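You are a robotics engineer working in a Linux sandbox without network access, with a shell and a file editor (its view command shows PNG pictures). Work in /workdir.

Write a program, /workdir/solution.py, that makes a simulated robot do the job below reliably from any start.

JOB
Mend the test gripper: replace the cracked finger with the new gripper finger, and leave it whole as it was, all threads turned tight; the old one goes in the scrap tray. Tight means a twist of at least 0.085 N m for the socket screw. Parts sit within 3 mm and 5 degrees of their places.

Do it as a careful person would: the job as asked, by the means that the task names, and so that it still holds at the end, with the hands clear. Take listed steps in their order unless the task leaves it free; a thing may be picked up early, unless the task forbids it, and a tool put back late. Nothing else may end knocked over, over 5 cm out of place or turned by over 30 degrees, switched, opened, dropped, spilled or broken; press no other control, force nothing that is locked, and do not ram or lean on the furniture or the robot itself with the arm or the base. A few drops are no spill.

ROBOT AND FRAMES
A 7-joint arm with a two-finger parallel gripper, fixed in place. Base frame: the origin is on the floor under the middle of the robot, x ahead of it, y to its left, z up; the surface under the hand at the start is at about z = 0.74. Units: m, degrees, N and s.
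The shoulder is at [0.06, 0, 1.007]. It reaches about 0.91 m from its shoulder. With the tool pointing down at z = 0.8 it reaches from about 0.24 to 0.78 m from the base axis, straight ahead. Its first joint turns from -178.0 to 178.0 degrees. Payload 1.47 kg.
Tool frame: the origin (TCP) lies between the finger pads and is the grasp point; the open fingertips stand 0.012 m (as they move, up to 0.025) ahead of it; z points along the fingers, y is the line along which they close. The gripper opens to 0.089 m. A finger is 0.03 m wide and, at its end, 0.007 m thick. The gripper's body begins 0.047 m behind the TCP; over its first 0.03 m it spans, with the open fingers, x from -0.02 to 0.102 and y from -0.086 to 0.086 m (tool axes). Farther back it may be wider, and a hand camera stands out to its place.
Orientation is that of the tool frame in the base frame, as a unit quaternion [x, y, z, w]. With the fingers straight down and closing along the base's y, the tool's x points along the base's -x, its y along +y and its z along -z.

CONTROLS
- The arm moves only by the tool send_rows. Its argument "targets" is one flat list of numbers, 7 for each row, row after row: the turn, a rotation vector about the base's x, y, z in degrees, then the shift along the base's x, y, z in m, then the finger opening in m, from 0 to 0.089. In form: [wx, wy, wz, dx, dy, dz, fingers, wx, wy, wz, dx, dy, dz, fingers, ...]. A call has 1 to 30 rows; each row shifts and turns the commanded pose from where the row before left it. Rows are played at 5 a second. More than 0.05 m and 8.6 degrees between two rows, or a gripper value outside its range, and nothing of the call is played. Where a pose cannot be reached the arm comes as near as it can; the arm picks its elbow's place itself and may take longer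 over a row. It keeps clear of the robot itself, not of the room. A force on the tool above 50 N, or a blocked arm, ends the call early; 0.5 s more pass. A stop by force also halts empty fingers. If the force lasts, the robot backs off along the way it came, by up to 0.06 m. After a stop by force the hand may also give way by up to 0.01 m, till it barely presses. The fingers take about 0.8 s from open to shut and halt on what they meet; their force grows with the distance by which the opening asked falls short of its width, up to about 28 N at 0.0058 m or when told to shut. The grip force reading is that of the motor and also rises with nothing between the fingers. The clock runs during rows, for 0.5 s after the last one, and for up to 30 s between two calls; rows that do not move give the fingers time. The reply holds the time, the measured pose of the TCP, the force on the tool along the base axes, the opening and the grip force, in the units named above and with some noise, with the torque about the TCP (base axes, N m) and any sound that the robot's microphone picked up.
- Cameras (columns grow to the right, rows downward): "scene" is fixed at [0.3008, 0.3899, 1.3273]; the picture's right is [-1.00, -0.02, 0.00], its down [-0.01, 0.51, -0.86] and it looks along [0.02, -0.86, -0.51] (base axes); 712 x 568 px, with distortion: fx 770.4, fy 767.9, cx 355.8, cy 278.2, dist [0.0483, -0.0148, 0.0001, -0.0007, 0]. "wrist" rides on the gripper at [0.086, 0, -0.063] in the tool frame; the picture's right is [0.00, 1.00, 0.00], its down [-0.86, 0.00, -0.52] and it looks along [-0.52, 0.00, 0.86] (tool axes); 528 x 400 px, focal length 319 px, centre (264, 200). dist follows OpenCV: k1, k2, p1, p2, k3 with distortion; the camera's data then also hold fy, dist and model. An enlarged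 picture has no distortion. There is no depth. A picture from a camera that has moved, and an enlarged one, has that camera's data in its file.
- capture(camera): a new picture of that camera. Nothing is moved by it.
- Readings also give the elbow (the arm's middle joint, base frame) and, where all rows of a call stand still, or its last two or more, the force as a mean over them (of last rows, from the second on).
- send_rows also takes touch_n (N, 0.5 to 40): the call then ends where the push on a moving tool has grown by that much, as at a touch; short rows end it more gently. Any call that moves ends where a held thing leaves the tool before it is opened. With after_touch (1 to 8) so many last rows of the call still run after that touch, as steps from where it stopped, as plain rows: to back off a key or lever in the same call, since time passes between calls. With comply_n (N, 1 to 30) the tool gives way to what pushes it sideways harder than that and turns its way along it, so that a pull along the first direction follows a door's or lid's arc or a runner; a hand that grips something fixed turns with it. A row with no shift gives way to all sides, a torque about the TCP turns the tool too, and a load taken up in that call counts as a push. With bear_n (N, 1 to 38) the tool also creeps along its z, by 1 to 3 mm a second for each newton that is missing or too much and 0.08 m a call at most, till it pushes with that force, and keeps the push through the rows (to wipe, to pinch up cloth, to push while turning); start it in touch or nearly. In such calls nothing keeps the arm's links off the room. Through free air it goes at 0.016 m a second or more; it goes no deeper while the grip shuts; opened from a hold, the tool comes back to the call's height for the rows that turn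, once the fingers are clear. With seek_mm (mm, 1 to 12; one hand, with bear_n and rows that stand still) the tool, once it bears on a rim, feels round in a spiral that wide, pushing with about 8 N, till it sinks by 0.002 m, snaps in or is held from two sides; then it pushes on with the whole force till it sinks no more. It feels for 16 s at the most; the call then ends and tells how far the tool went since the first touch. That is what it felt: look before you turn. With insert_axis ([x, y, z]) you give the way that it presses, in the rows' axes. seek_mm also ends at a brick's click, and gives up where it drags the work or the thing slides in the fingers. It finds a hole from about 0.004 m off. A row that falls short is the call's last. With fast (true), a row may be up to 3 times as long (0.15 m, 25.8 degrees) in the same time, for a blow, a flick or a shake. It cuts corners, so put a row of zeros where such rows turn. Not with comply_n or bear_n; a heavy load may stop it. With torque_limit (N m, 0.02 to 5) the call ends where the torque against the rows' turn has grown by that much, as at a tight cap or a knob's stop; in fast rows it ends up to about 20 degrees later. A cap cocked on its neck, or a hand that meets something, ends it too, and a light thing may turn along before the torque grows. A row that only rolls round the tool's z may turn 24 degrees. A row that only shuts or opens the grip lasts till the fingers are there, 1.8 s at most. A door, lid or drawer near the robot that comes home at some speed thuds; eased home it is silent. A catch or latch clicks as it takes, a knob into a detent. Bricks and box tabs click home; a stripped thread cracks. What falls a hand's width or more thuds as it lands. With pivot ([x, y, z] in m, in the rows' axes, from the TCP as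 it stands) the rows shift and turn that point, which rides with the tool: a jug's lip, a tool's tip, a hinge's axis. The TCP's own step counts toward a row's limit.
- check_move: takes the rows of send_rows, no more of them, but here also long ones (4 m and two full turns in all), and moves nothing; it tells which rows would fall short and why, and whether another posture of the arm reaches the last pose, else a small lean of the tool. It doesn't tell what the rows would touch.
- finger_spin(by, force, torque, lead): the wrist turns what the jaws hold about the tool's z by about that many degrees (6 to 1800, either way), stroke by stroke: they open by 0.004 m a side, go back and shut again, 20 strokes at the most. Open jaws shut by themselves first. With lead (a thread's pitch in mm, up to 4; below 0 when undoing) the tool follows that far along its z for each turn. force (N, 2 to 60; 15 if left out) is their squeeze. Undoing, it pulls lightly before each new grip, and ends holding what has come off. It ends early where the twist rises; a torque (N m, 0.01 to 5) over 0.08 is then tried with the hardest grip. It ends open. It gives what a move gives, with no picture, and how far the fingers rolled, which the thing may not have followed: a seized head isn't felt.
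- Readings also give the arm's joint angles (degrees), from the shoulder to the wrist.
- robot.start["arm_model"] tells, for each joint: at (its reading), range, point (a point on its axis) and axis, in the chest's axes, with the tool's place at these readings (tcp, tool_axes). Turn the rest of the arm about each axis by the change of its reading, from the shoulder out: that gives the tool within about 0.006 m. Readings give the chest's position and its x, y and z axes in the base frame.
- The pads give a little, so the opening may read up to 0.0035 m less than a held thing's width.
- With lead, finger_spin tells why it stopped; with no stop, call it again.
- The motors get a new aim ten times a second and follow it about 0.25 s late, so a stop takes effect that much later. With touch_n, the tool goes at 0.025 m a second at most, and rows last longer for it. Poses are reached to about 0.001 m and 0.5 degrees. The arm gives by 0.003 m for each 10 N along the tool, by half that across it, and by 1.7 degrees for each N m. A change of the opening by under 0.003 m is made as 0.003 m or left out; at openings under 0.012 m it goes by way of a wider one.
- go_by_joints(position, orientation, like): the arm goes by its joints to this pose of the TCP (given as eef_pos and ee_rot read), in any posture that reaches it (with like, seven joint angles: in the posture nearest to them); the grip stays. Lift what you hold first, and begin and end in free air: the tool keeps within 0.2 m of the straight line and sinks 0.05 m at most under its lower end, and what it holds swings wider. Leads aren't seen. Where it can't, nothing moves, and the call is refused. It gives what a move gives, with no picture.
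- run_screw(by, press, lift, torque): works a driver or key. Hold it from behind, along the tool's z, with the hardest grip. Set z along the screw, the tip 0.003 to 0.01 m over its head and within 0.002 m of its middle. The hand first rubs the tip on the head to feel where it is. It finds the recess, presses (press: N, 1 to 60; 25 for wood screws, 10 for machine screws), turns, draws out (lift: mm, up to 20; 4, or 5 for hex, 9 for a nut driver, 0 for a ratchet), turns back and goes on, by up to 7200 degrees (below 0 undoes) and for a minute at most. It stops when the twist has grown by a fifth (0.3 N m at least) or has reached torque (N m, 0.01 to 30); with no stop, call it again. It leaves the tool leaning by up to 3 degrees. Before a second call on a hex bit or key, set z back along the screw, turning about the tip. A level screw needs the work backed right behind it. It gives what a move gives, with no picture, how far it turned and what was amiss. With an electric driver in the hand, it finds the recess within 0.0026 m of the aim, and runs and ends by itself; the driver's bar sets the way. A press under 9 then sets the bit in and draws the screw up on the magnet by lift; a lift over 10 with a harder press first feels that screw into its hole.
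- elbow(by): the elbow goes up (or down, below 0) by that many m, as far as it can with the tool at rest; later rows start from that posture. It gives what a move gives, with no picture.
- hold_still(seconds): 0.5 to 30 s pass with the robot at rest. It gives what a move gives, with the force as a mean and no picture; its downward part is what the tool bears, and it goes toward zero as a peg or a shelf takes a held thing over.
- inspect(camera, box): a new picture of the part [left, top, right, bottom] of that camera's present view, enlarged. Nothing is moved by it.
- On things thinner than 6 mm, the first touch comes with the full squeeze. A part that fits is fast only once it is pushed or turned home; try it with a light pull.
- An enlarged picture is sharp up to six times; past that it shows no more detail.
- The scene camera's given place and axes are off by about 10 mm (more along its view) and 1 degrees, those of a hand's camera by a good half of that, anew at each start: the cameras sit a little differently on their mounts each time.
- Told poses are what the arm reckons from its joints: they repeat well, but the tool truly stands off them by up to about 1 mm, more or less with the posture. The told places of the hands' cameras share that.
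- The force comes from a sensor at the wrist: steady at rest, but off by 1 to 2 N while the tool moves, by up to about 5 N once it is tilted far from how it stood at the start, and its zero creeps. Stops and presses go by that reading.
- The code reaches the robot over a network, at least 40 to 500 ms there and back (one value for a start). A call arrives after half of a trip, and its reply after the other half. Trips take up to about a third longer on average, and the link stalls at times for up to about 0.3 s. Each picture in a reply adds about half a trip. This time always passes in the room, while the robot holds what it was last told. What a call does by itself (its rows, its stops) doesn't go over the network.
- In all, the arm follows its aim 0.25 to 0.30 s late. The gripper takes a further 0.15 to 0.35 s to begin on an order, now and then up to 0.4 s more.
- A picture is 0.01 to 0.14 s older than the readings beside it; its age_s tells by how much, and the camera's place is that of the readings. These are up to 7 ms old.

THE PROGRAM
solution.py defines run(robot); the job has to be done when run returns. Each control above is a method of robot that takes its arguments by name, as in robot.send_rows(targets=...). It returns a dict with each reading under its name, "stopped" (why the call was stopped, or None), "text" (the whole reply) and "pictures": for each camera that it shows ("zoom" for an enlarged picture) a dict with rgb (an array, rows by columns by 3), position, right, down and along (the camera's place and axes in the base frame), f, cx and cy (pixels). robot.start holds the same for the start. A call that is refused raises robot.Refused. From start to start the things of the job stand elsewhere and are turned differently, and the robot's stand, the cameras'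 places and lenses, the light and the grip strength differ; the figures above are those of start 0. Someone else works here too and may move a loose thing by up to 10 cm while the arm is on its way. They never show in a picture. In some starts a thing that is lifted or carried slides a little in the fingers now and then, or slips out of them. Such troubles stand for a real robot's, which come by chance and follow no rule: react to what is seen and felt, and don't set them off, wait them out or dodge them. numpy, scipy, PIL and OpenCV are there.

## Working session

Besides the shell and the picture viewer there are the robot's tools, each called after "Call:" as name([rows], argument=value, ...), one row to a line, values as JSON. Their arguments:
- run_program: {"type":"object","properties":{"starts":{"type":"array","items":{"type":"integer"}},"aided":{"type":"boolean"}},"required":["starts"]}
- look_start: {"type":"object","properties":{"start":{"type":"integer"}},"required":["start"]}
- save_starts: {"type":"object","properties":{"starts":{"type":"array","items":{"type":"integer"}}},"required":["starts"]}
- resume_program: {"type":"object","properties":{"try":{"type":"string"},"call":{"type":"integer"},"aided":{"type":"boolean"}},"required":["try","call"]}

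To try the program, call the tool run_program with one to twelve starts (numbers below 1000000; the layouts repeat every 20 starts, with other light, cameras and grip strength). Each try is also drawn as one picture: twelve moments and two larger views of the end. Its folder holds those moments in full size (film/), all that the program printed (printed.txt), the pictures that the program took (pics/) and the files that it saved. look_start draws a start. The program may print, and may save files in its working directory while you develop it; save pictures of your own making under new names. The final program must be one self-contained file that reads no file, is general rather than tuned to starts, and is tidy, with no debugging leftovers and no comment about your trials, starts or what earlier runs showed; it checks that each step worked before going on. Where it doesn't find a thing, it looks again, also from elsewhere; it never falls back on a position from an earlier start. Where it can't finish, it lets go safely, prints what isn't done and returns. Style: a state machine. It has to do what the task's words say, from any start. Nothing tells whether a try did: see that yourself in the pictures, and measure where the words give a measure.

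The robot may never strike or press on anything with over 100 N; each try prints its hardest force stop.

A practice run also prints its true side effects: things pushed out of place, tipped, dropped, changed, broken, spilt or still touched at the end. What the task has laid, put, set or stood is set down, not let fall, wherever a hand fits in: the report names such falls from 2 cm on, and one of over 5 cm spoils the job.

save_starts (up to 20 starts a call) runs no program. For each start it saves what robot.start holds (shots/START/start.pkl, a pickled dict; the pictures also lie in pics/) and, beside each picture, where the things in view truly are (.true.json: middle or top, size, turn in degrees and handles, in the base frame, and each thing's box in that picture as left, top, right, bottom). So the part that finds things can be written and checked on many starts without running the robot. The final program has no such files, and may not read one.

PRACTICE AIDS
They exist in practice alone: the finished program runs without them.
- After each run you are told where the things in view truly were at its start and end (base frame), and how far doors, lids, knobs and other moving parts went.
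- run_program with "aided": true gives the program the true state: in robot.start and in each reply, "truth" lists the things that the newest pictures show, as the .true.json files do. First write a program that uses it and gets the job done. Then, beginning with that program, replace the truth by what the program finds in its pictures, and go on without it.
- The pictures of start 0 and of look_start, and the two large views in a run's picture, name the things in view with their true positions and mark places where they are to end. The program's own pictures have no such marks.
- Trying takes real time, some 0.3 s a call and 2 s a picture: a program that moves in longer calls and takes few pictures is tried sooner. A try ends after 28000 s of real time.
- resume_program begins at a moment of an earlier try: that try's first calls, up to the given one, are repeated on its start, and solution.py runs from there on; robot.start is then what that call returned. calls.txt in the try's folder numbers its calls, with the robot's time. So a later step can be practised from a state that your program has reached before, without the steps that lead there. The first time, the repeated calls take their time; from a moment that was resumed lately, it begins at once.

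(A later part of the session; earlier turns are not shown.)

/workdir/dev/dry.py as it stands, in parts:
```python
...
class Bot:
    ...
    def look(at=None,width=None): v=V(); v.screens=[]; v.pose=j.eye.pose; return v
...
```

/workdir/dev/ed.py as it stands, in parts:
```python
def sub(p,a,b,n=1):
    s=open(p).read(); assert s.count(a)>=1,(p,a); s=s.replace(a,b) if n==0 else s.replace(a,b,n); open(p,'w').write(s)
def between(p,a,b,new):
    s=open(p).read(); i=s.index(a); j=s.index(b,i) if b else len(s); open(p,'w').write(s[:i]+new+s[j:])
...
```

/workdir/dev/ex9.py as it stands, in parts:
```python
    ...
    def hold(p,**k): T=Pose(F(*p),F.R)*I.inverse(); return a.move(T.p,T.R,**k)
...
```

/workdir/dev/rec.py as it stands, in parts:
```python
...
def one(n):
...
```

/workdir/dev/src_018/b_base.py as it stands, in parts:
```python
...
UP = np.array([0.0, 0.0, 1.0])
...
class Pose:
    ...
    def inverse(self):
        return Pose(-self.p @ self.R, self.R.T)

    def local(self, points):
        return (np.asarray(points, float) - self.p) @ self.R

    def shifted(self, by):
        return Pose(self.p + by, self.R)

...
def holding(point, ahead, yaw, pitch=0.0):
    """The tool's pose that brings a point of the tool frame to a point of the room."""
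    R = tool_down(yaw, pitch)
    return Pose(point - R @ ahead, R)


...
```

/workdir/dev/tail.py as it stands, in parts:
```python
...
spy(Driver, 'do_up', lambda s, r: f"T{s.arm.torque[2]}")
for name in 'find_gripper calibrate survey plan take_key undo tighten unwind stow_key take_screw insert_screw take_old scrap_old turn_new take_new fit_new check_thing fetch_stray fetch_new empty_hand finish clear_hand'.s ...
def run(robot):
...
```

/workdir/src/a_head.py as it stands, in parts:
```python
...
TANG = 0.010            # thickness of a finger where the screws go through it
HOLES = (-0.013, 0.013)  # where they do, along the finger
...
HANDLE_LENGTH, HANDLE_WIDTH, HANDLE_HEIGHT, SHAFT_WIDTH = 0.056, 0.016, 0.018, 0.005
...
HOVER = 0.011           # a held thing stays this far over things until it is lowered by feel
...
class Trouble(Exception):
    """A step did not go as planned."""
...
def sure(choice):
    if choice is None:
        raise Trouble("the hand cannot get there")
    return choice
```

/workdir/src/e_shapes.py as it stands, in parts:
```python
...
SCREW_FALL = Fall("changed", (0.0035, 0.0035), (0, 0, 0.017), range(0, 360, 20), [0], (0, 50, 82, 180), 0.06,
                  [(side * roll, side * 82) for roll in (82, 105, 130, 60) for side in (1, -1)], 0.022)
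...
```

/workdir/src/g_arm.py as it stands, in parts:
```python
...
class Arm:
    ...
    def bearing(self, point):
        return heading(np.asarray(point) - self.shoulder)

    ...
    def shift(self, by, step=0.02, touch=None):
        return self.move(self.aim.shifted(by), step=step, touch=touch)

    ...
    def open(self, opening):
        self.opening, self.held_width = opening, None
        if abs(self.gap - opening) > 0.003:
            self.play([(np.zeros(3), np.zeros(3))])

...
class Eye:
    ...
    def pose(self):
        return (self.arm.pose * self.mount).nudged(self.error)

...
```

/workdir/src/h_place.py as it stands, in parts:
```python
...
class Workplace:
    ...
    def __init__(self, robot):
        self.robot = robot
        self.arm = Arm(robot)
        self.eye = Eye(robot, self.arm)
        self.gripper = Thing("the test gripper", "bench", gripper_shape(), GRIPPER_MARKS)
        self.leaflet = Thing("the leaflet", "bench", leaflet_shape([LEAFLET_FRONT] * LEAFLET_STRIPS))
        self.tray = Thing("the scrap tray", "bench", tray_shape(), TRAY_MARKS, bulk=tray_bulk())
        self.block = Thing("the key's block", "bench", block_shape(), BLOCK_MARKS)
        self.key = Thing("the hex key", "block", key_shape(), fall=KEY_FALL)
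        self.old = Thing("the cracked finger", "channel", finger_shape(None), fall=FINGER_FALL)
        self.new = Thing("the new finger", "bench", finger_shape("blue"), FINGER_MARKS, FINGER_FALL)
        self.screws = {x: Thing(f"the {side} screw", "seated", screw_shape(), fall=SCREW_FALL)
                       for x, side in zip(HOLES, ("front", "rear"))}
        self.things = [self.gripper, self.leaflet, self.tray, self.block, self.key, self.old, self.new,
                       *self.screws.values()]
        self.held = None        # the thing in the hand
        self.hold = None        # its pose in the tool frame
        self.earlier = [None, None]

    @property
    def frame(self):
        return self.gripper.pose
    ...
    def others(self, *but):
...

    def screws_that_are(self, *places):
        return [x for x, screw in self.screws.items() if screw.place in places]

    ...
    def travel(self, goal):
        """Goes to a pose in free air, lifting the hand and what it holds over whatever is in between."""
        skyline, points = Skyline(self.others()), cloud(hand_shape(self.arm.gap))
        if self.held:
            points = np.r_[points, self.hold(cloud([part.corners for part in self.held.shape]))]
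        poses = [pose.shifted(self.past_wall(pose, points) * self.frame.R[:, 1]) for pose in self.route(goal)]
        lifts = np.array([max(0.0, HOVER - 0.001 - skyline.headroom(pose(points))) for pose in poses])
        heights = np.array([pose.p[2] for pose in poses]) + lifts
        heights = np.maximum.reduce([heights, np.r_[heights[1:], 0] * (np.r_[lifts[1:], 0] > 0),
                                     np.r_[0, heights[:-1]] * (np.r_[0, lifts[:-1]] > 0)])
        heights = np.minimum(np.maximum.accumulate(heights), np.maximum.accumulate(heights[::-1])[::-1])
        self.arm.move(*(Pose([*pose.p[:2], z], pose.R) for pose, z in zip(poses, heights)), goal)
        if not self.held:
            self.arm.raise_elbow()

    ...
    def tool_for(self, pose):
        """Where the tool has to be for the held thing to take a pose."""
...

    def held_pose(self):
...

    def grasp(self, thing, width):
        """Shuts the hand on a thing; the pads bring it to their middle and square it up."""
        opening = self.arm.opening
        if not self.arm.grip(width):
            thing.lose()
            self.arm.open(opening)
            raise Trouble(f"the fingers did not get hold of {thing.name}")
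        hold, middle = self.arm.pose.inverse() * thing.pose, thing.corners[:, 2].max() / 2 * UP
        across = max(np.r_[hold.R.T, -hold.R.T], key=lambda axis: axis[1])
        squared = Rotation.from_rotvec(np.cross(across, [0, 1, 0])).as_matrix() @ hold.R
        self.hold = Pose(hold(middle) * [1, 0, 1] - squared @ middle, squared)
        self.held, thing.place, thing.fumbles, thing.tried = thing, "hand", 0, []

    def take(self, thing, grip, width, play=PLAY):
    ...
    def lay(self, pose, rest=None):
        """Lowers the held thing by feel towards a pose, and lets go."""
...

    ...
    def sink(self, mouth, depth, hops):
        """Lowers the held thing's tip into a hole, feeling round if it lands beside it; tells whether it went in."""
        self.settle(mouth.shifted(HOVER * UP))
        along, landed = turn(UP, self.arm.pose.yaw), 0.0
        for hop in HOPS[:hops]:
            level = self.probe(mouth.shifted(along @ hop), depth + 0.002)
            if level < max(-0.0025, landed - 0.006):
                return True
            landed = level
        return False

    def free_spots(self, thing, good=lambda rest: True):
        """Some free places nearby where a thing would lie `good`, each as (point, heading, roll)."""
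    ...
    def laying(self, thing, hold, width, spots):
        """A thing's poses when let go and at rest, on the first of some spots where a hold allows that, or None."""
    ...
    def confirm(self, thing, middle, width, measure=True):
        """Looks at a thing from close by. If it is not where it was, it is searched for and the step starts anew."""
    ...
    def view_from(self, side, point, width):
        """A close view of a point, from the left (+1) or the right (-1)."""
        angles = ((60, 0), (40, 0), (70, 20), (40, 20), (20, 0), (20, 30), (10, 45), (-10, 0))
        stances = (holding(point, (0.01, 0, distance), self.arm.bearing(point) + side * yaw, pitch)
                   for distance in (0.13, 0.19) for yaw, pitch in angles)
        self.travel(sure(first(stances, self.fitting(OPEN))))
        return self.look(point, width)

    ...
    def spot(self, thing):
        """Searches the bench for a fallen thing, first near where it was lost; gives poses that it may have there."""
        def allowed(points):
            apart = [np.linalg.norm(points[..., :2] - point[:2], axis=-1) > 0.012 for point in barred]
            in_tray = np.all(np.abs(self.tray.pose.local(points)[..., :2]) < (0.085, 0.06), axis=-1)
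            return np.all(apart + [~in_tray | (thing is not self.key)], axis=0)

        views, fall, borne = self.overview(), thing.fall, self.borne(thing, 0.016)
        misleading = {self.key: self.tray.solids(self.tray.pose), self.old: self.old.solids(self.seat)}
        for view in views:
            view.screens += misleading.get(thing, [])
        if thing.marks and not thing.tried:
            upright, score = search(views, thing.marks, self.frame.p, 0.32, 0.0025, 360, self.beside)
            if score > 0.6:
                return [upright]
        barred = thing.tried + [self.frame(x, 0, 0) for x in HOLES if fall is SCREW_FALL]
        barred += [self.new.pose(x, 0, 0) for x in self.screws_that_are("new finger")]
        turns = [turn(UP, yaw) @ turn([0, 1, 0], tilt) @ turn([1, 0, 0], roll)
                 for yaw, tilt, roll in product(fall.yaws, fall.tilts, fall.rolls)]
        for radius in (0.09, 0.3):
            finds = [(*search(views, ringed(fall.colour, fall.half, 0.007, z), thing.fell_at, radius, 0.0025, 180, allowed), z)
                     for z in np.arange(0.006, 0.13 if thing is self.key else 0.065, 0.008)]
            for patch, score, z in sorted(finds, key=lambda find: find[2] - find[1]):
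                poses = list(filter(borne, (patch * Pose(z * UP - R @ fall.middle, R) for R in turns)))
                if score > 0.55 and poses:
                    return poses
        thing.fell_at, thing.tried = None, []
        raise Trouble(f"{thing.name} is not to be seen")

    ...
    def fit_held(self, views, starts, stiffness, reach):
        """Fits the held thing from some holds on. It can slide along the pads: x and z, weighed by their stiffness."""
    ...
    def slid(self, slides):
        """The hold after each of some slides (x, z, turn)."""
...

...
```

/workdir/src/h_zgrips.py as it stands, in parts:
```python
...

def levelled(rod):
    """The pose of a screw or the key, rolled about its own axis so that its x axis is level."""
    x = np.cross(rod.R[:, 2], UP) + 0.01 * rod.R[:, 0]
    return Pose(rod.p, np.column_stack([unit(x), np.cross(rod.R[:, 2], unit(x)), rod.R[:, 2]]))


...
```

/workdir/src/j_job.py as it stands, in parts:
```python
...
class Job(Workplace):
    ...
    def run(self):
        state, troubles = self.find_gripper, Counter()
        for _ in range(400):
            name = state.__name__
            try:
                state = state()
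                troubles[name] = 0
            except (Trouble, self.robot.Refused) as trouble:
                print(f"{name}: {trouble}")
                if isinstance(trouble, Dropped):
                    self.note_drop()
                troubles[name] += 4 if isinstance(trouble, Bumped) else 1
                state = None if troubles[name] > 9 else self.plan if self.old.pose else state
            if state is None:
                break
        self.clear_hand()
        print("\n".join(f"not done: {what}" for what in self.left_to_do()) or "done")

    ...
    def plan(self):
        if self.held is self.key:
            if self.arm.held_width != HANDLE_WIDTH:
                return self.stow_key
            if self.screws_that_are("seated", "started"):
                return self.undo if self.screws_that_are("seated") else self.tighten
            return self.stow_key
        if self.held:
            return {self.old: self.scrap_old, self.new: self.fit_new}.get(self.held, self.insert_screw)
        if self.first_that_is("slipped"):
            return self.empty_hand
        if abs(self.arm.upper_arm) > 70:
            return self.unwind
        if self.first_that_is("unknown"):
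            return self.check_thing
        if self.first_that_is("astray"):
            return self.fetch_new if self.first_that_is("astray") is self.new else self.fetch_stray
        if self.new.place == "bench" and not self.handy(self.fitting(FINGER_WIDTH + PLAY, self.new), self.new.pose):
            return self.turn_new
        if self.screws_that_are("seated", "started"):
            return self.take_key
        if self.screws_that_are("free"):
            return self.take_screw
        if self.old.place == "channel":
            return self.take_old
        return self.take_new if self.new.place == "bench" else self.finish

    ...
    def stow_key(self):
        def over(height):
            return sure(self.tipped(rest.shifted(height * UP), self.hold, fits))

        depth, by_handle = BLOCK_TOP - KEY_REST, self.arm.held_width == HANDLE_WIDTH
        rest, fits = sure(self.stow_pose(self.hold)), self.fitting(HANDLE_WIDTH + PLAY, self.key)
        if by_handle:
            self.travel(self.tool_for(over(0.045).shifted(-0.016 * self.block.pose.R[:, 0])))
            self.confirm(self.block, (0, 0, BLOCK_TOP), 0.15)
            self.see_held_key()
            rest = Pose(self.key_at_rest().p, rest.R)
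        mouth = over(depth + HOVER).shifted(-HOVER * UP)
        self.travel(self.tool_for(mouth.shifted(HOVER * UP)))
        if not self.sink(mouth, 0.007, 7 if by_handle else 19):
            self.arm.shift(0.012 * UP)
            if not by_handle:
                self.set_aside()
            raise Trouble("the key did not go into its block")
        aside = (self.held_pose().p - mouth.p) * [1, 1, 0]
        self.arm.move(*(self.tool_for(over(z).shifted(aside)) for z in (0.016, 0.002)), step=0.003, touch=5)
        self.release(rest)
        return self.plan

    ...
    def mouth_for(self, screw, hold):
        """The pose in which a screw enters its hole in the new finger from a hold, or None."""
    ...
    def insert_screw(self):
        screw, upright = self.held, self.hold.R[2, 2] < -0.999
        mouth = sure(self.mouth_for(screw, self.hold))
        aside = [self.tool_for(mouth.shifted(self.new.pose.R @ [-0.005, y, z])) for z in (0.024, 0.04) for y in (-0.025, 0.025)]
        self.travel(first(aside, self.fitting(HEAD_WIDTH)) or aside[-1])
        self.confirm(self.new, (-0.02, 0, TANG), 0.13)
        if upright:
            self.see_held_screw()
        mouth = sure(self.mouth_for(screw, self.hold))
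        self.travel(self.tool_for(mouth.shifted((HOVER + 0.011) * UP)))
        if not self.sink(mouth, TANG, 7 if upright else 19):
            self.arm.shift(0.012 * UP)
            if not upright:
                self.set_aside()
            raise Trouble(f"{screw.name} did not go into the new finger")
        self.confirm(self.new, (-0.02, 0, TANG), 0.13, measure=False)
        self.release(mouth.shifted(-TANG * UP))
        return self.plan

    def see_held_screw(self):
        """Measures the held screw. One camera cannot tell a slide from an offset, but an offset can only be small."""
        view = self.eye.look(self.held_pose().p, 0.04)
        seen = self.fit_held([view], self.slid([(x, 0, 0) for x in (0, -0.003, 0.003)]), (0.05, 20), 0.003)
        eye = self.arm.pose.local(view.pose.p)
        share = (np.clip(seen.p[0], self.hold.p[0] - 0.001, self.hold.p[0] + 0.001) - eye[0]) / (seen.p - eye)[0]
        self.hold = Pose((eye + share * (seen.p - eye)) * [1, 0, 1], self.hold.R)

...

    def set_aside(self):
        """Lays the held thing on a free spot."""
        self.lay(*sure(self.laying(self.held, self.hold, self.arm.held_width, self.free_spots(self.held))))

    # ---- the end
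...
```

Call:
run_program(starts=[55,47,60,62,65,66,67,69,71,73,76,77], aided=true)

```text
start 55: the program ran to its end; ended at 832 s after 491 calls; force stops 0; side effects: none; picture: runs/023_start55/film.png
truly, at the start (base frame, m): gripper finger middle [0.548, 0.119, 0.75], turned -86.0 degrees; socket screw middle [0.568, 0.336, 0.773], turned -45.0 degrees; socket screw middle [0.549, 0.317, 0.773], turned -45.0 degrees; cracked finger middle [0.531, 0.302, 0.778], turned -45.0 degrees; scrap top [0.4, 0.456, 0.744], turned -45.0 degrees; hex key middle [0.664, 0.152, 0.797], turned -48.0 degrees
truly, at the end (base frame, m): gripper finger middle [0.531, 0.302, 0.778], turned -45.0 degrees; socket screw middle [0.568, 0.336, 0.773], turned -171.0 degrees; socket screw middle [0.549, 0.317, 0.773], turned 132.0 degrees; cracked finger middle [0.4, 0.458, 0.754], turned -45.0 degrees; scrap top [0.4, 0.456, 0.744], turned -45.0 degrees; hex key middle [0.665, 0.153, 0.797], turned -49.0 degrees; tool block middle [0.648, 0.173, 0.756], turned -48.0 degrees; scrap tray middle [0.4, 0.456, 0.754], turned -45.0 degrees
take_new: it slipped out of the fingers
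done
t 832.0 calls 491

start 47: the program ran to its end; ended at 915 s after 450 calls; force stops 0; side effects: none; picture: runs/023_start47/film.png
truly, at the start (base frame, m): gripper finger middle [0.118, -0.479, 0.75], turned -153.0 degrees; socket screw middle [0.3, -0.462, 0.773], turned -135.0 degrees; socket screw middle [0.282, -0.443, 0.773], turned -135.0 degrees; cracked finger middle [0.267, -0.425, 0.778], turned -135.0 degrees; scrap top [0.421, -0.294, 0.744], turned -135.0 degrees; motor driver middle [0.477, -0.074, 0.753], turned -135.0 degrees; plug-in relay middle [0.513, -0.152, 0.758], turned -135.0 degrees; motor driver middle [0.527, -0.025, 0.755], turned -135.0 degrees; plug-in relay middle [0.561, -0.2, 0.758], turned -135.0 degrees; scrap tray middle [0.421, -0.294, 0.754], turned -135.0 degrees; motor driver middle [0.576, 0.025, 0.753], turned -135.0 degrees; processor card middle [0.615, -0.265, 0.776], turned -135.0 degrees
truly, at the end (base frame, m): gripper finger middle [0.267, -0.425, 0.778], turned -135.0 degrees; socket screw middle [0.3, -0.462, 0.773], turned 79.0 degrees; socket screw middle [0.282, -0.443, 0.773], turned 151.0 degrees; cracked finger middle [0.422, -0.296, 0.754], turned -135.0 degrees; scrap top [0.421, -0.294, 0.744], turned -135.0 degrees; hex key middle [0.226, -0.646, 0.797], turned 63.0 degrees; scrap tray middle [0.421, -0.294, 0.754], turned -135.0 degrees; tool block middle [0.238, -0.622, 0.756], turned -117.0 degrees; leaflet middle [0.575, -0.56, 0.873], turned -143.0 degrees; plug-in relay middle [0.513, -0.152, 0.758], turned -135.0 degrees
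done
t 914.4 calls 450

start 60: the program ran to its end; ended at 844 s after 457 calls; force stops 0; side effects: none; picture: runs/023_start60/film.png
truly, at the start (base frame, m): gripper finger middle [0.125, -0.36, 0.75], turned -2.0 degrees; socket screw middle [0.301, -0.462, 0.773], turned -135.0 degrees; socket screw middle [0.282, -0.443, 0.773], turned -135.0 degrees; cracked finger middle [0.267, -0.425, 0.778], turned -135.0 degrees; scrap top [0.421, -0.293, 0.744], turned -135.0 degrees; plug-in relay middle [0.513, -0.152, 0.758], turned -135.0 degrees; motor driver middle [0.477, -0.074, 0.753], turned -135.0 degrees; scrap tray middle [0.421, -0.293, 0.754], turned -135.0 degrees; plug-in relay middle [0.561, -0.2, 0.758], turned -135.0 degrees; motor driver middle [0.527, -0.025, 0.755], turned -135.0 degrees; processor card middle [0.616, -0.265, 0.776], turned -135.0 degrees; card stand middle [0.617, -0.267, 0.748], turned -135.0 degrees
truly, at the end (base frame, m): gripper finger middle [0.267, -0.425, 0.778], turned -135.0 degrees; socket screw middle [0.301, -0.462, 0.773], turned 84.0 degrees; socket screw middle [0.282, -0.443, 0.773], turned 156.0 degrees; cracked finger middle [0.424, -0.294, 0.754], turned -135.0 degrees; scrap top [0.421, -0.293, 0.744], turned -135.0 degrees; hex key middle [0.208, -0.655, 0.797], turned 57.0 degrees; scrap tray middle [0.421, -0.293, 0.754], turned -135.0 degrees; tool block middle [0.222, -0.631, 0.756], turned -123.0 degrees; leaflet middle [0.552, -0.541, 0.873], turned -131.0 degrees
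done
t 843.7 calls 457

start 62: the program ran to its end; ended at 910 s after 478 calls; force stops 0; side effects: none; picture: runs/023_start62/film.png
truly, at the start (base frame, m): gripper finger middle [0.43, 0.16, 0.75], turned 113.0 degrees; socket screw middle [0.426, 0.336, 0.773], turned -45.0 degrees; socket screw middle [0.408, 0.317, 0.773], turned -45.0 degrees; cracked finger middle [0.389, 0.302, 0.778], turned -45.0 degrees; scrap top [0.258, 0.456, 0.744], turned -45.0 degrees; scrap tray middle [0.258, 0.456, 0.754], turned -45.0 degrees; plug-in relay middle [0.117, 0.548, 0.758], turned -45.0 degrees; plug-in relay middle [0.165, 0.596, 0.758], turned -45.0 degrees; processor card middle [0.229, 0.651, 0.776], turned -45.0 degrees; card stand middle [0.231, 0.653, 0.748], turned -45.0 degrees; hex key middle [0.572, 0.228, 0.797], turned -14.0 degrees; tool block middle [0.548, 0.235, 0.756], turned -14.0 degrees
truly, at the end (base frame, m): gripper finger middle [0.389, 0.303, 0.778], turned -45.0 degrees; socket screw middle [0.426, 0.336, 0.773], turned -156.0 degrees; socket screw middle [0.408, 0.317, 0.773], turned -116.0 degrees; cracked finger middle [0.257, 0.458, 0.754], turned -45.0 degrees; scrap top [0.258, 0.456, 0.744], turned -45.0 degrees; hex key middle [0.573, 0.227, 0.797], turned 165.0 degrees; tool block middle [0.547, 0.235, 0.756], turned -15.0 degrees; scrap tray middle [0.258, 0.456, 0.754], turned -45.0 degrees; leaflet middle [0.618, 0.587, 0.873], turned -44.0 degrees; plug-in relay middle [0.117, 0.548, 0.758], turned -45.0 degrees
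done
t 910.1 calls 478

start 65: the program ran to its end; ended at 913 s after 543 calls; force stops 0; side effects: none; picture: runs/023_start65/film.png
truly, at the start (base frame, m): gripper finger middle [0.475, 0.235, 0.75], turned -126.0 degrees; socket screw middle [0.426, 0.407, 0.773], turned -45.0 degrees; socket screw middle [0.408, 0.388, 0.773], turned -45.0 degrees; cracked finger middle [0.389, 0.373, 0.778], turned -45.0 degrees; scrap top [0.258, 0.527, 0.744], turned -45.0 degrees; scrap tray middle [0.258, 0.527, 0.754], turned -45.0 degrees; plug-in relay middle [0.117, 0.619, 0.758], turned -45.0 degrees; plug-in relay middle [0.165, 0.667, 0.758], turned -45.0 degrees; hex key middle [0.536, 0.279, 0.797], turned -41.0 degrees; processor card middle [0.229, 0.722, 0.776], turned -45.0 degrees; tool block middle [0.517, 0.297, 0.756], turned -41.0 degrees
truly, at the end (base frame, m): gripper finger middle [0.389, 0.372, 0.778], turned -45.0 degrees; socket screw middle [0.426, 0.407, 0.773], turned -147.0 degrees; socket screw middle [0.408, 0.388, 0.773], turned 149.0 degrees; cracked finger middle [0.259, 0.53, 0.754], turned -45.0 degrees; scrap top [0.258, 0.527, 0.744], turned -45.0 degrees; hex key middle [0.536, 0.278, 0.797], turned -42.0 degrees; tool block middle [0.517, 0.297, 0.756], turned -41.0 degrees; scrap tray middle [0.258, 0.527, 0.754], turned -45.0 degrees; leaflet middle [0.646, 0.539, 0.873], turned -43.0 degrees
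take_old: it slipped out of the fingers
check_thing: the cracked finger is not to be seen
tighten: the key did not go into the front screw
done
t 913.4 calls 543

start 66: the program ran to its end; ended at 800 s after 457 calls; force stops 0; side effects: none; picture: runs/023_start66/film.png
truly, at the start (base frame, m): gripper finger middle [0.474, 0.246, 0.75], turned -57.0 degrees; socket screw middle [0.462, 0.442, 0.773], turned -45.0 degrees; socket screw middle [0.443, 0.424, 0.773], turned -45.0 degrees; cracked finger middle [0.425, 0.408, 0.778], turned -45.0 degrees; scrap top [0.293, 0.562, 0.744], turned -45.0 degrees; motor driver middle [0.074, 0.619, 0.753], turned -45.0 degrees; motor driver middle [0.025, 0.668, 0.755], turned -45.0 degrees; plug-in relay middle [0.152, 0.654, 0.758], turned -45.0 degrees; motor driver middle [-0.025, 0.718, 0.753], turned -45.0 degrees; plug-in relay middle [0.2, 0.702, 0.758], turned -45.0 degrees
truly, at the end (base frame, m): gripper finger middle [0.425, 0.408, 0.778], turned -44.0 degrees; socket screw middle [0.462, 0.442, 0.773], turned 147.0 degrees; socket screw middle [0.443, 0.424, 0.773], turned 150.0 degrees; cracked finger middle [0.294, 0.562, 0.754], turned -45.0 degrees; scrap top [0.293, 0.562, 0.744], turned -45.0 degrees; hex key middle [0.579, 0.339, 0.797], turned -48.0 degrees; tool block middle [0.56, 0.358, 0.756], turned -48.0 degrees; scrap tray middle [0.293, 0.562, 0.754], turned -45.0 degrees; leaflet middle [0.616, 0.619, 0.873], turned -46.0 degrees
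done
t 800.2 calls 457

start 67: the program ran to its end; ended at 867 s after 447 calls; force stops 0; side effects: none; picture: runs/023_start67/film.png
truly, at the start (base frame, m): gripper finger middle [0.118, -0.479, 0.75], turned -153.0 degrees; socket screw middle [0.3, -0.462, 0.773], turned -135.0 degrees; socket screw middle [0.282, -0.443, 0.773], turned -135.0 degrees; cracked finger middle [0.267, -0.425, 0.778], turned -135.0 degrees; scrap top [0.421, -0.294, 0.744], turned -135.0 degrees; plug-in relay middle [0.513, -0.152, 0.758], turned -135.0 degrees; scrap tray middle [0.421, -0.294, 0.754], turned -135.0 degrees; plug-in relay middle [0.561, -0.2, 0.758], turned -135.0 degrees; motor driver middle [0.477, -0.074, 0.753], turned -135.0 degrees; processor card middle [0.615, -0.265, 0.776], turned -135.0 degrees; motor driver middle [0.527, -0.025, 0.755], turned -135.0 degrees; card stand middle [0.617, -0.267, 0.748], turned -135.0 degrees; motor driver middle [0.576, 0.025, 0.753], turned -135.0 degrees
truly, at the end (base frame, m): gripper finger middle [0.266, -0.424, 0.778], turned -134.0 degrees; socket screw middle [0.3, -0.462, 0.773], turned 80.0 degrees; socket screw middle [0.282, -0.443, 0.773], turned 148.0 degrees; cracked finger middle [0.422, -0.296, 0.754], turned -135.0 degrees; scrap top [0.421, -0.294, 0.744], turned -135.0 degrees; hex key middle [0.225, -0.647, 0.797], turned 64.0 degrees; scrap tray middle [0.421, -0.294, 0.754], turned -135.0 degrees; tool block middle [0.237, -0.622, 0.756], turned -118.0 degrees; leaflet middle [0.575, -0.56, 0.873], turned -143.0 degrees
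done
t 866.5 calls 447

start 69: the program ran to its end; ended at 821 s after 444 calls; force stops 0; side effects: none; picture: runs/023_start69/film.png
truly, at the start (base frame, m): gripper finger middle [0.575, 0.046, 0.75], turned -171.0 degrees; socket screw middle [0.568, 0.265, 0.773], turned -45.0 degrees; socket screw middle [0.549, 0.247, 0.773], turned -45.0 degrees; cracked finger middle [0.531, 0.232, 0.778], turned -45.0 degrees; scrap top [0.4, 0.385, 0.744], turned -45.0 degrees
truly, at the end (base frame, m): gripper finger middle [0.53, 0.231, 0.778], turned -45.0 degrees; socket screw middle [0.568, 0.265, 0.773], turned -168.0 degrees; socket screw middle [0.549, 0.247, 0.773], turned -149.0 degrees; cracked finger middle [0.401, 0.387, 0.754], turned -45.0 degrees; scrap top [0.4, 0.385, 0.744], turned -45.0 degrees; hex key middle [0.728, 0.178, 0.797], turned 145.0 degrees; tool block middle [0.706, 0.194, 0.756], turned -35.0 degrees; scrap tray middle [0.4, 0.385, 0.754], turned -45.0 degrees; leaflet middle [0.788, 0.391, 0.873], turned -59.0 degrees
done
t 820.5 calls 444

start 71: the program ran to its end; ended at 803 s after 441 calls; force stops 0; side effects: none; picture: runs/023_start71/film.png
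truly, at the start (base frame, m): gripper finger middle [0.167, -0.515, 0.75], turned -1.0 degrees; socket screw middle [0.406, -0.497, 0.773], turned -135.0 degrees; socket screw middle [0.388, -0.479, 0.773], turned -135.0 degrees; cracked finger middle [0.373, -0.46, 0.778], turned -135.0 degrees; scrap top [0.527, -0.329, 0.744], turned -135.0 degrees; scrap tray middle [0.527, -0.329, 0.754], turned -135.0 degrees; hex key middle [0.327, -0.646, 0.797], turned -125.0 degrees; tool block middle [0.344, -0.626, 0.756], turned -125.0 degrees; plug-in relay middle [0.619, -0.188, 0.758], turned -135.0 degrees; plug-in relay middle [0.667, -0.236, 0.758], turned -135.0 degrees; processor card middle [0.722, -0.3, 0.776], turned -135.0 degrees; motor driver middle [0.583, -0.11, 0.753], turned -135.0 degrees
truly, at the end (base frame, m): gripper finger middle [0.373, -0.46, 0.778], turned -135.0 degrees; socket screw middle [0.406, -0.497, 0.773], turned 101.0 degrees; socket screw middle [0.388, -0.479, 0.773], turned 39.0 degrees; cracked finger middle [0.53, -0.329, 0.754], turned -135.0 degrees; scrap top [0.527, -0.329, 0.744], turned -135.0 degrees; hex key middle [0.328, -0.647, 0.797], turned -125.0 degrees; tool block middle [0.343, -0.626, 0.756], turned -126.0 degrees; scrap tray middle [0.527, -0.329, 0.754], turned -135.0 degrees; leaflet middle [0.676, -0.658, 0.873], turned -129.0 degrees; plug-in relay middle [0.619, -0.188, 0.758], turned -135.0 degrees
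done
t 802.6 calls 441

start 73: the program ran to its end; ended at 736 s after 442 calls; force stops 0; side effects: none; picture: runs/023_start73/film.png
truly, at the start (base frame, m): gripper finger middle [0.316, 0.329, 0.75], turned 6.0 degrees; socket screw middle [0.214, 0.489, 0.773], turned 0.0 degrees; socket screw middle [0.214, 0.463, 0.773], turned 0.0 degrees; cracked finger middle [0.212, 0.439, 0.778], turned 0.0 degrees; scrap top [0.01, 0.455, 0.744], turned 0.0 degrees; scrap tray middle [0.01, 0.455, 0.754], turned 0.0 degrees; plug-in relay middle [-0.155, 0.42, 0.758], turned 0.0 degrees; plug-in relay middle [-0.155, 0.488, 0.758], turned 0.0 degrees; processor card middle [-0.148, 0.573, 0.776], turned 0.0 degrees; card stand middle [-0.148, 0.575, 0.748], turned 0.0 degrees
truly, at the end (base frame, m): gripper finger middle [0.212, 0.439, 0.778], turned 0.0 degrees; socket screw middle [0.214, 0.489, 0.773], turned -133.0 degrees; socket screw middle [0.214, 0.463, 0.773], turned 166.0 degrees; cracked finger middle [0.008, 0.457, 0.754], turned 0.0 degrees; scrap top [0.01, 0.455, 0.744], turned 0.0 degrees; hex key middle [0.393, 0.578, 0.797], turned 4.0 degrees; scrap tray middle [0.01, 0.455, 0.754], turned 0.0 degrees; tool block middle [0.367, 0.575, 0.756], turned 4.0 degrees; leaflet middle [0.27, 0.762, 0.873], turned -6.0 degrees
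done
t 736.5 calls 442

start 76: the program ran to its end; ended at 1245 s after 611 calls; force stops 0; side effects: none; picture: runs/023_start76/film.png
truly, at the start (base frame, m): gripper finger middle [0.412, -0.358, 0.75], turned 2.0 degrees; socket screw middle [0.489, -0.164, 0.773], turned -90.0 degrees; socket screw middle [0.463, -0.164, 0.773], turned -90.0 degrees; cracked finger middle [0.439, -0.161, 0.778], turned -90.0 degrees; scrap top [0.455, 0.04, 0.744], turned -90.0 degrees; scrap tray middle [0.455, 0.04, 0.754], turned -90.0 degrees; plug-in relay middle [0.42, 0.205, 0.758], turned -90.0 degrees; plug-in relay middle [0.488, 0.205, 0.758], turned -90.0 degrees; processor card middle [0.572, 0.198, 0.776], turned -90.0 degrees; motor driver middle [0.34, 0.235, 0.753], turned -90.0 degrees; card stand middle [0.575, 0.198, 0.748], turned -90.0 degrees; motor driver middle [0.34, 0.305, 0.755], turned -90.0 degrees; leaflet middle [0.765, -0.061, 0.873], turned -84.0 degrees; motor driver middle [0.34, 0.375, 0.753], turned -90.0 degrees
truly, at the end (base frame, m): gripper finger middle [0.436, -0.329, 0.75], turned -4.0 degrees; socket screw middle [0.485, -0.32, 0.744], turned 29.0 degrees; socket screw middle [0.439, -0.305, 0.751], turned 159.0 degrees; cracked finger middle [0.456, 0.042, 0.754], turned -90.0 degrees; scrap top [0.455, 0.04, 0.744], turned -90.0 degrees; hex key middle [0.559, -0.353, 0.797], turned -95.0 degrees; tool block middle [0.559, -0.327, 0.756], turned -95.0 degrees; scrap tray middle [0.455, 0.04, 0.754], turned -90.0 degrees; leaflet middle [0.765, -0.061, 0.873], turned -84.0 degrees
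insert_screw: it slipped out of the fingers
fit_new: it slipped out of the fingers
check_thing: the front screw is not where it seemed to be
check_thing: the rear screw is not where it seemed to be
insert_screw: the hand cannot get there
insert_screw: the hand cannot get there
insert_screw: the hand cannot get there
insert_screw: the hand cannot get there
insert_screw: the hand cannot get there
insert_screw: the hand cannot get there
insert_screw: the hand cannot get there
insert_screw: the hand cannot get there
insert_screw: the hand cannot get there
insert_screw: the hand cannot get there
clear_hand: the hand cannot get there
not done: the new finger is not fitted
not done: the front screw is not tight in the new finger
not done: the rear screw is not tight in the new finger
t 1245.2 calls 611

start 77: the program ran to its end; ended at 808 s after 450 calls; force stops 0; side effects: none; picture: runs/023_start77/film.png
truly, at the start (base frame, m): gripper finger middle [0.38, -0.199, 0.75], turned -119.0 degrees; socket screw middle [0.539, -0.014, 0.773], turned -90.0 degrees; socket screw middle [0.513, -0.014, 0.773], turned -90.0 degrees; cracked finger middle [0.489, -0.011, 0.778], turned -90.0 degrees; scrap top [0.505, 0.19, 0.744], turned -90.0 degrees; scrap tray middle [0.505, 0.19, 0.754], turned -90.0 degrees; hex key middle [0.624, -0.189, 0.797], turned -91.0 degrees; plug-in relay middle [0.47, 0.355, 0.758], turned -90.0 degrees; motor driver middle [0.39, 0.385, 0.753], turned -90.0 degrees; plug-in relay middle [0.538, 0.355, 0.758], turned -90.0 degrees
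truly, at the end (base frame, m): gripper finger middle [0.489, -0.012, 0.778], turned -90.0 degrees; socket screw middle [0.539, -0.014, 0.773], turned 144.0 degrees; socket screw middle [0.513, -0.014, 0.773], turned -172.0 degrees; cracked finger middle [0.505, 0.189, 0.754], turned -90.0 degrees; scrap top [0.505, 0.19, 0.744], turned -90.0 degrees; hex key middle [0.627, -0.19, 0.797], turned 89.0 degrees; scrap tray middle [0.505, 0.19, 0.754], turned -90.0 degrees; tool block middle [0.626, -0.163, 0.756], turned -91.0 degrees; leaflet middle [0.829, -0.002, 0.873], turned -85.0 degrees
done
t 807.6 calls 450
```

```bash
cd /workdir; sed -n '/FIT_NEW/,$p' runs/023_start76/notes.txt | cut -c1-175 | awk '!(/INSERT_SCREW/ && n++>6)' | head -75; tail -22 /tmp/reckey.txt | cut -c1-230
```

```text
[312 t607] FIT_NEW
[313 t609] !! Dropped it slipped out of the fingers q0.84 s0.75
[313 t609] CHECK_THING
[318 t619]    spot the new finger [-48.1, -173.2, 9.0] y88 n1
[322 t627]    locate the new finger mid [-51.6, -176.1, 7.9] true [-52.7, -174.2, 10.0] tilt 0 up [-0.01, 0.01, 1.0] y89.2 q0.86
[322 t627]    new_place bench
[322 t627] CHECK_THING
[326 t635] !! Trouble the front screw is not where it seemed to be q0.56 s0.91
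[326 t635] CHECK_THING
[330 t642]    spot the front screw [-42.1, -120.3, 38.0] y48 n72
[334 t652]    locate the front screw mid [-53.7, -126.9, 11.9] true [-50.6, -125.2, 11.0] tilt 16 up [0.21, 0.19, 0.96] y163.7 q0.79
[334 t652]    screw_place astray
[334 t652] CHECK_THING
[338 t670] !! Trouble the rear screw is not where it seemed to be q0.00 s0.83
[338 t670] CHECK_THING
[343 t679]    spot the rear screw [-42.6, -121.8, 38.0] y44 n72
[347 t688]    locate the rear screw mid [-50.6, -125.1, 10.2] true [-50.6, -125.2, 11.0] tilt 16 up [-0.11, -0.2, 0.97] y148.9 q0.89
[347 t688]    screw_place new finger
[347 t688] FETCH_STRAY
[352 t710]    take the front screw hold [-4.7, 0.0, 38.7] [13.5, -0.1] pitch 0 true centre [0.8, -1.6, 29.4]
[353 t711] INSERT_SCREW
[355 t714]    confirm the new finger [-46.9, -139.4, 0.0] y88.4 q0.88
[358 t720]    probe -0.3
[359 t723]    probe 0.6
[360 t725]    probe 0.2
[361 t727]    probe 0.0
[362 t730]    probe 0.0
[363 t732]    probe 0.1
[364 t734]    probe -0.2
[365 t736]    probe 0.3
[366 t739]    probe -0.1
[367 t741]    probe 0.0
[368 t744]    probe 0.0
[369 t746]    probe 0.1
[370 t748]    probe 0.1
[371 t751]    probe 0.0
[372 t753]    probe 0.1
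[373 t756]    probe 0.3
[374 t758]    probe 0.2
[375 t760]    probe 0.3
[376 t763]    probe 0.6
[377 t764] !! Trouble the hand cannot get there q0.88 s0.83
[377 t764] INSERT_SCREW
[379 t765]    confirm the new finger [-53.0, -140.4, 0.0] y93.1 q0.95
[384 t774]    probe -0.3
[385 t777]    probe -0.3
[386 t779]    probe -0.2
[387 t781]    probe -0.1
[388 t784]    probe -0.2
[389 t786]    probe -0.2
[390 t788]    probe -0.3
[391 t790]    probe -0.6
[392 t793]    probe -0.8
[393 t795]    probe -0.1
[394 t798]    probe -0.4
[395 t800]    probe -0.5
[396 t802]    probe -0.5
[397 t804]    probe -0.8
[398 t807]    probe -1.0
[399 t809]    probe -0.2
[400 t812]    probe -0.7
[401 t814]    probe -0.9
[402 t816]    probe -0.8
[403 t817] !! Trouble the hand cannot get there q0.95 s0.83
[403 t817] INSERT_SCREW
[405 t819]    confirm the new finger [-50.2, -140.6, 0.0] y91.7 q0.82
[408 t826]    probe -0.6
[409 t828]    probe -0.1
[410 t831]    probe -1.2
[411 t833]    probe 0.0
[412 t835]    probe -0.4
[413 t838]    probe -0.7
[414 t840]    probe -0.8
[415 t842]    probe -0.2
[416 t844]    probe -0.2
1 [58, -152, 37] y-158 up[0.0, 1.0, 0.1] ['fetch', 'fetch', 'stow_', 'fetch', 'stow_'] ok [] nbad 0 30s
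1 [-29, -157, 6] y-161 up[0.0, 1.0, 0.1] ['fetch', 'fetch', 'stow_', 'fetch', 'stow_'] ok [] nbad 0 41s
1 [133, -61, 38] y76 up[0.0, 0.8, -0.6] ['fetch', 'fetch', 'stow_', 'fetch', 'stow_'] ok [] nbad 0 36s
1 [-23, -68, 41] y79 up[0.0, 0.8, -0.6] ['fetch', 'fetch', 'stow_', 'fetch', 'stow_'] ok [] nbad 0 37s
1 [-64, -240, 6] y-49 up[0.0, 1.0, 0.1] ['fetch', 'fetch', 'stow_', 'fetch', 'stow_'] ok [] nbad 0 38s
3 [109, -226, 6] y30 up[0.0, 1.0, 0.1] [] check_thing the hand cannot get there ['check_thing364', 'locate74', 'view_from333'] [] nbad 0 0s
4 [7, -35, 39] y84 up[0.0, 0.8, 0.6] ['fetch', 'fetch', 'stow_'] ok [] nbad 0 40s
4 [-10, -73, 6] y61 up[0.0, 1.0, 0.1] ['fetch', 'fetch', 'stow_'] ok [] nbad 0 47s
4 [24, -103, 6] y44 up[0.0, 1.0, 0.1] ['fetch', 'fetch', 'stow_'] ok [] nbad 0 46s
4 [196, -140, 53] y-39 up[0.0, 1.0, -0.3] [] fetch_stray the hand cannot get at the hex key ['fetch_stray461'] [] nbad 0 39s
6 [100, -178, 6] y157 up[0.0, 1.0, 0.1] [] fetch_stray the hand cannot get at the hex key ['fetch_stray461'] [] nbad 0 8s
9 [-13, -253, 6] y33 up[0.0, 1.0, 0.1] [] check_thing the hand cannot get there ['check_thing364', 'locate74', 'view_from333'] [] nbad 0 0s
9 [-76, -157, 16] y93 up[0.0, 1.0, -0.2] ['fetch', 'fetch', 'stow_'] ok [] nbad 0 31s
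11 [94, -58, 9] y63 up[0.0, 1.0, 0.0] [] fetch_stray the hand cannot get at the hex key ['fetch_stray461'] [] nbad 0 16s
12 [145, -62, 11] y-99 up[0.0, 1.0, 0.1] ['fetch', 'fetch', 'stow_'] ok [] nbad 0 31s
12 [-131, -79, 6] y84 up[0.0, 1.0, 0.1] ['fetch', 'fetch', 'stow_'] ok [] nbad 0 30s
13 [152, -78, 47] y-119 up[0.0, 0.5, -0.8] [] fetch_stray the hand cannot get at the hex key ['fetch_stray461'] [] nbad 0 18s
14 [-77, -251, 6] y51 up[0.0, 1.0, 0.1] [] check_thing the hand cannot get there ['check_thing364', 'locate74', 'view_from333'] [] nbad 0 0s
15 [-68, -243, 27] y-19 up[0.0, 0.9, -0.4] [] check_thing the hand cannot get there ['check_thing364', 'locate74', 'view_from333'] [] nbad 0 0s
15 [131, -236, 6] y142 up[0.0, 1.0, 0.1] [] fetch_stray the hand cannot get at the hex key ['fetch_stray461'] [] nbad 0 5s
15 [10, -247, 6] y17 up[0.0, 1.0, 0.1] [] check_thing the hand cannot get there ['check_thing364', 'locate74', 'view_from333'] [] nbad 0 0s
17 [-22, 107, 17] y-116 up[0.0, 1.0, 0.0] [] fetch_stray the hand cannot get at the hex key ['fetch_stray461'] [] nbad 0 16s
```

```bash
cd /workdir; grep -v "^[0-9]* \[.*\] \[.*s$" /tmp/reckey.txt | grep -v " ok " | cut -c1-200; sed -n '/INSERT_SCREW/,/FIT_NEW/p' runs/023_start76/notes.txt | head -48 | cut -c1-170 | grep -v probe
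```

```text
key Counter({'ok': 109, "fetch_stray the hand cannot get at the hex key ['fetch_stray461']": 6, "check_thing the hand cannot get there ['check_thing364', 'locate74', 'view_from333']": 5}) Counter({3: 
[194 t366] INSERT_SCREW
[195 t370] !! Dropped it slipped out of the fingers q0.93 s0.92
[195 t370] EMPTY_HAND
[202 t397] CHECK_THING
[209 t409]    spot the front screw [-170.9, 110.8, 6.0] y-2 n72
[213 t420]    locate the front screw mid [-173.0, 116.7, 3.3] true [-174.3, 117.0, 4.0] tilt 81 up [-0.14, 0.97, 0.21] y2.4 q0.92
[213 t420]    screw_place astray
[213 t420] FETCH_STRAY
[224 t446]    take the front screw hold [-7.1, 0.0, 40.8] [-12.9, -0.0] pitch 65 true centre [-8.7, -0.5, 30.5]
[225 t448] INSERT_SCREW
[227 t452]    confirm the new finger [-63.6, -156.8, 0.0] y92.5 q0.93
[231 t458]    confirm the new finger [-63.6, -156.8, 0.0] y92.5 q0.96
[233 t461] CHECK_THING
[239 t473]    locate the front screw mid [-63.8, -169.6, 10.2] true [-63.7, -168.2, 10.0] tilt 0 up [-0.0, 0.0, 1.0] y-177.6 q0.93
[239 t473]    screw_place new finger
[239 t473] TAKE_SCREW
[249 t495]    measure_screws [[0.1, 0.3, 4.3]]  yaw 0.08
[255 t507]    take the rear screw hold [1.9, 0.0, 37.9] [0.2, -0.0] pitch 0 true centre [1.4, -0.1, 27.2]
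[256 t509] INSERT_SCREW
[258 t513]    confirm the new finger [-63.5, -156.5, 0.0] y92.0 q0.86
[259 t513]    fit_held [1.6, -0.9, 38.1] was [1.9, 0.0, 37.9] lean [2.6, 0.0] q0.80 true centre [4.0, -0.4, 27.3]
[264 t520]    confirm the new finger [-63.5, -156.5, 0.0] y92.0 q0.88
[266 t523] CHECK_THING
[271 t534]    locate the rear screw mid [-65.0, -142.6, 10.0] true [-65.7, -141.2, 10.0] tilt 0 up [-0.0, 0.0, 1.0] y92.1 q0.93
[271 t534]    screw_place new finger
[271 t534] TAKE_OLD
[285 t559]    take the cracked finger hold [41.3, -0.0, 31.3] [-0.3, 0.0] pitch 0 true centre [3.8, -2.8, 21.5]
[286 t560] SCRAP_OLD
[288 t564]    confirm the scrap tray [-20.1, 205.5, 0.0] y0.2 q0.93
[292 t571]    lay [17.1, 203.2, 3.0] y0
[292 t571] CHECK_THING
[297 t581]    locate the cracked finger mid [-19.6, 205.7, 13.0] true [-20.2, 206.8, 14.0] tilt 0 up [0.01, -0.0, 1.0] y0.3 q0.97
[297 t581]    old_place tray
[297 t581] TAKE_NEW
[303 t594]    confirm the new finger [-64.0, -156.5, 0.0] y92.5 q0.84
[311 t606]    take the new finger hold [40.7, -0.0, 31.7] [0.1, 0.0] pitch 0 true centre [5.1, -2.1, 21.6]
[312 t607] FIT_NEW
[353 t711] INSERT_SCREW
[355 t714]    confirm the new finger [-46.9, -139.4, 0.0] y88.4 q0.88
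```

```bash
cd /workdir; cat > /tmp/e1.py <<'EOF'
exec(open('/workdir/dev/ed.py').read())
Z='/workdir/src/h_zgrips.py'
sub(H,'''        self.earlier = [None, None]

    @property
    def frame''','''        self.misses = 0         # how many steps in a row have failed with that hold
        self.earlier = [None, None]

    @property
    def frame''')
sub(H,'''        self.held, thing.place, thing.fumbles, thing.tried = thing, "hand", 0, []
''','''        self.held, self.misses = thing, 0
        thing.place, thing.fumbles, thing.tried = "hand", 0, []
''')
sub(H,'''        """Lowers the held thing's tip into a hole, feeling round if it lands beside it; tells whether it went in."""
''','''        """Lowers the held thing's tip into a hole, feeling round if it lands beside it; tells whether it went in.

        If it did not, the touches have at least shown how far the tip stands out of the hand.
        """
''')
sub(H,'''            landed = level
        return False
''','''            landed = level
        self.hold = self.arm.pose.inverse() * self.held_pose().shifted(-landed * UP)
        return False
''')
sub(H,'''        stances = (holding(point, (0.01, 0, distance), self.arm.bearing(point) + side * yaw, pitch)
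                   for distance in (0.13, 0.19) for yaw, pitch in angles)
''','''        stances = (holding(point, ahead, self.arm.bearing(point) + side * yaw, pitch)
                   for ahead in ((0.01, 0, 0.13), (0.01, 0, 0.19), (0.01, 0.06, 0.15)) for yaw, pitch in angles)
''')
sub(H,'''        barred = thing.tried + [self.frame(x, 0, 0) for x in HOLES if fall is SCREW_FALL]
        barred += [self.new.pose(x, 0, 0) for x in self.screws_that_are("new finger")]
''','''        barred = thing.tried + [self.new.pose(x, 0, 0) for x in self.screws_that_are("new finger")]
        if fall is SCREW_FALL:
            barred += [self.frame(x, 0, 0) for x in HOLES]
            barred += [other.pose(fall.middle) for other in self.others(thing) if other.fall is fall]
''')
sub(Z,'''def levelled(rod):
    """The pose of a screw or the key, rolled about its own axis so that its x axis is level."""
    x = np.cross(rod.R[:, 2], UP) + 0.01 * rod.R[:, 0]
''','''def levelled(rod, up=UP):
    """The pose of a screw or the key, rolled about its own axis so that its x axis is level."""
    x = np.cross(rod.R[:, 2], up) + 0.01 * rod.R[:, 0]
''')
sub(J,'''                troubles[name] = 0
''','''                if name != "plan":
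                    troubles[name] = self.misses = 0
''')
sub(J,'''                troubles[name] += 4 if isinstance(trouble, Bumped) else 1
''','''                troubles[name] += 4 if isinstance(trouble, Bumped) else 1
                self.misses += 1
''')
between(J,"        if self.held is self.key:\n","        if self.held:\n            return {",'''        if self.held and self.misses % 5 == 4:
            return self.put_down
        if self.held is self.key:
            if self.arm.held_width == HANDLE_WIDTH and self.misses < 2 and self.screws_that_are("seated", "started"):
                return self.undo if self.screws_that_are("seated") else self.tighten
            return self.stow_key
''')
between(J,"        if upright:\n            self.see_held_screw()","        self.confirm(self.new, (-0.02, 0, TANG), 0.13, measure=False)",'''        self.see_held_screw(0.001 if upright and not self.misses else 0.008)
        mouth = sure(self.mouth_for(screw, self.hold))
        self.travel(self.tool_for(mouth.shifted((HOVER + 0.011) * UP)))
        if not self.sink(mouth, TANG, 7 if upright else 13):
            self.arm.shift(0.012 * UP)
            raise Trouble(f"{screw.name} did not go into the new finger")
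''')
between(J,"    def see_held_screw(self):","        eye = self.arm.pose.local(view.pose.p)",'''    def see_held_screw(self, play):
        """Measures the held screw. One camera cannot tell an offset from a slide: what is beyond `play` counts as one."""
        view = self.eye.look(self.held_pose().p, 0.04)
        offsets = [(x, 0, 0) for x in (0, -0.003, 0.003, -0.006, 0.006) if abs(x) < play + 0.003]
        seen = self.fit_held([view], self.slid(offsets), (0.05, 20), 0.003)
''')
sub(J,"self.hold.p[0] - 0.001, self.hold.p[0] + 0.001)","self.hold.p[0] - play, self.hold.p[0] + play)")
sub(J,'''    def set_aside(self):
        """Lays the held thing on a free spot."""
        self.lay(*sure(self.laying(self.held, self.hold, self.arm.held_width, self.free_spots(self.held))))
''','''    def put_down(self):
        """Lays the held thing on a free spot, from where it can be taken in a new hold."""
        if self.held.fall is SCREW_FALL:
            self.hold = levelled(self.hold, up=[1, 0, 0])
        self.lay(*sure(self.laying(self.held, self.hold, self.arm.held_width, self.free_spots(self.held))))
        return self.plan
''')
sub(J,"self.set_aside()","self.put_down()",0)
sub('/workdir/dev/tail.py',"empty_hand finish","empty_hand put_down finish")
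EOF
python3 /tmp/e1.py; grep -n "set_aside" src/*.py dev/dry.py dev/rec.py; dev/build.sh; grep " ok " -v /tmp/reckey.txt | head -12 | cut -c1-150
```

```text
2140 lines
3 [109, -226, 6] [0.  1.  0.1] [] check_thing the hand cannot get there ['check_thing364', 'locate74', 'view_from333'] 0s
6 [100, -178, 6] [0.  1.  0.1] [] fetch_stray the hand cannot get at the hex key ['fetch_stray461'] 8s
9 [-13, -253, 6] [0.  1.  0.1] [] check_thing the hand cannot get there ['check_thing364', 'locate74', 'view_from333'] 0s
4 [196, -140, 53] [ 0.   1.  -0.3] [] fetch_stray the hand cannot get at the hex key ['fetch_stray461'] 39s
11 [94, -58, 9] [0. 1. 0.] [] fetch_stray the hand cannot get at the hex key ['fetch_stray461'] 16s
14 [-77, -251, 6] [0.  1.  0.1] [] check_thing the hand cannot get there ['check_thing364', 'locate74', 'view_from333'] 0s
15 [-68, -243, 27] [ 0.   0.9 -0.4] [] check_thing the hand cannot get there ['check_thing364', 'locate74', 'view_from333'] 0s
15 [131, -236, 6] [0.  1.  0.1] [] fetch_stray the hand cannot get at the hex key ['fetch_stray461'] 5s
13 [152, -78, 47] [ 0.   0.5 -0.8] [] fetch_stray the hand cannot get at the hex key ['fetch_stray461'] 18s
15 [10, -247, 6] [0.  1.  0.1] [] check_thing the hand cannot get there ['check_thing364', 'locate74', 'view_from333'] 0s
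17 [-22, 107, 17] [0. 1. 0.] [] fetch_stray the hand cannot get at the hex key ['fetch_stray461'] 16s
key Counter({'ok': 109, "fetch_stray the hand cannot get at the hex key ['fetch_stray461']": 6, "check_thing the hand cannot get there ['check_thing36
```

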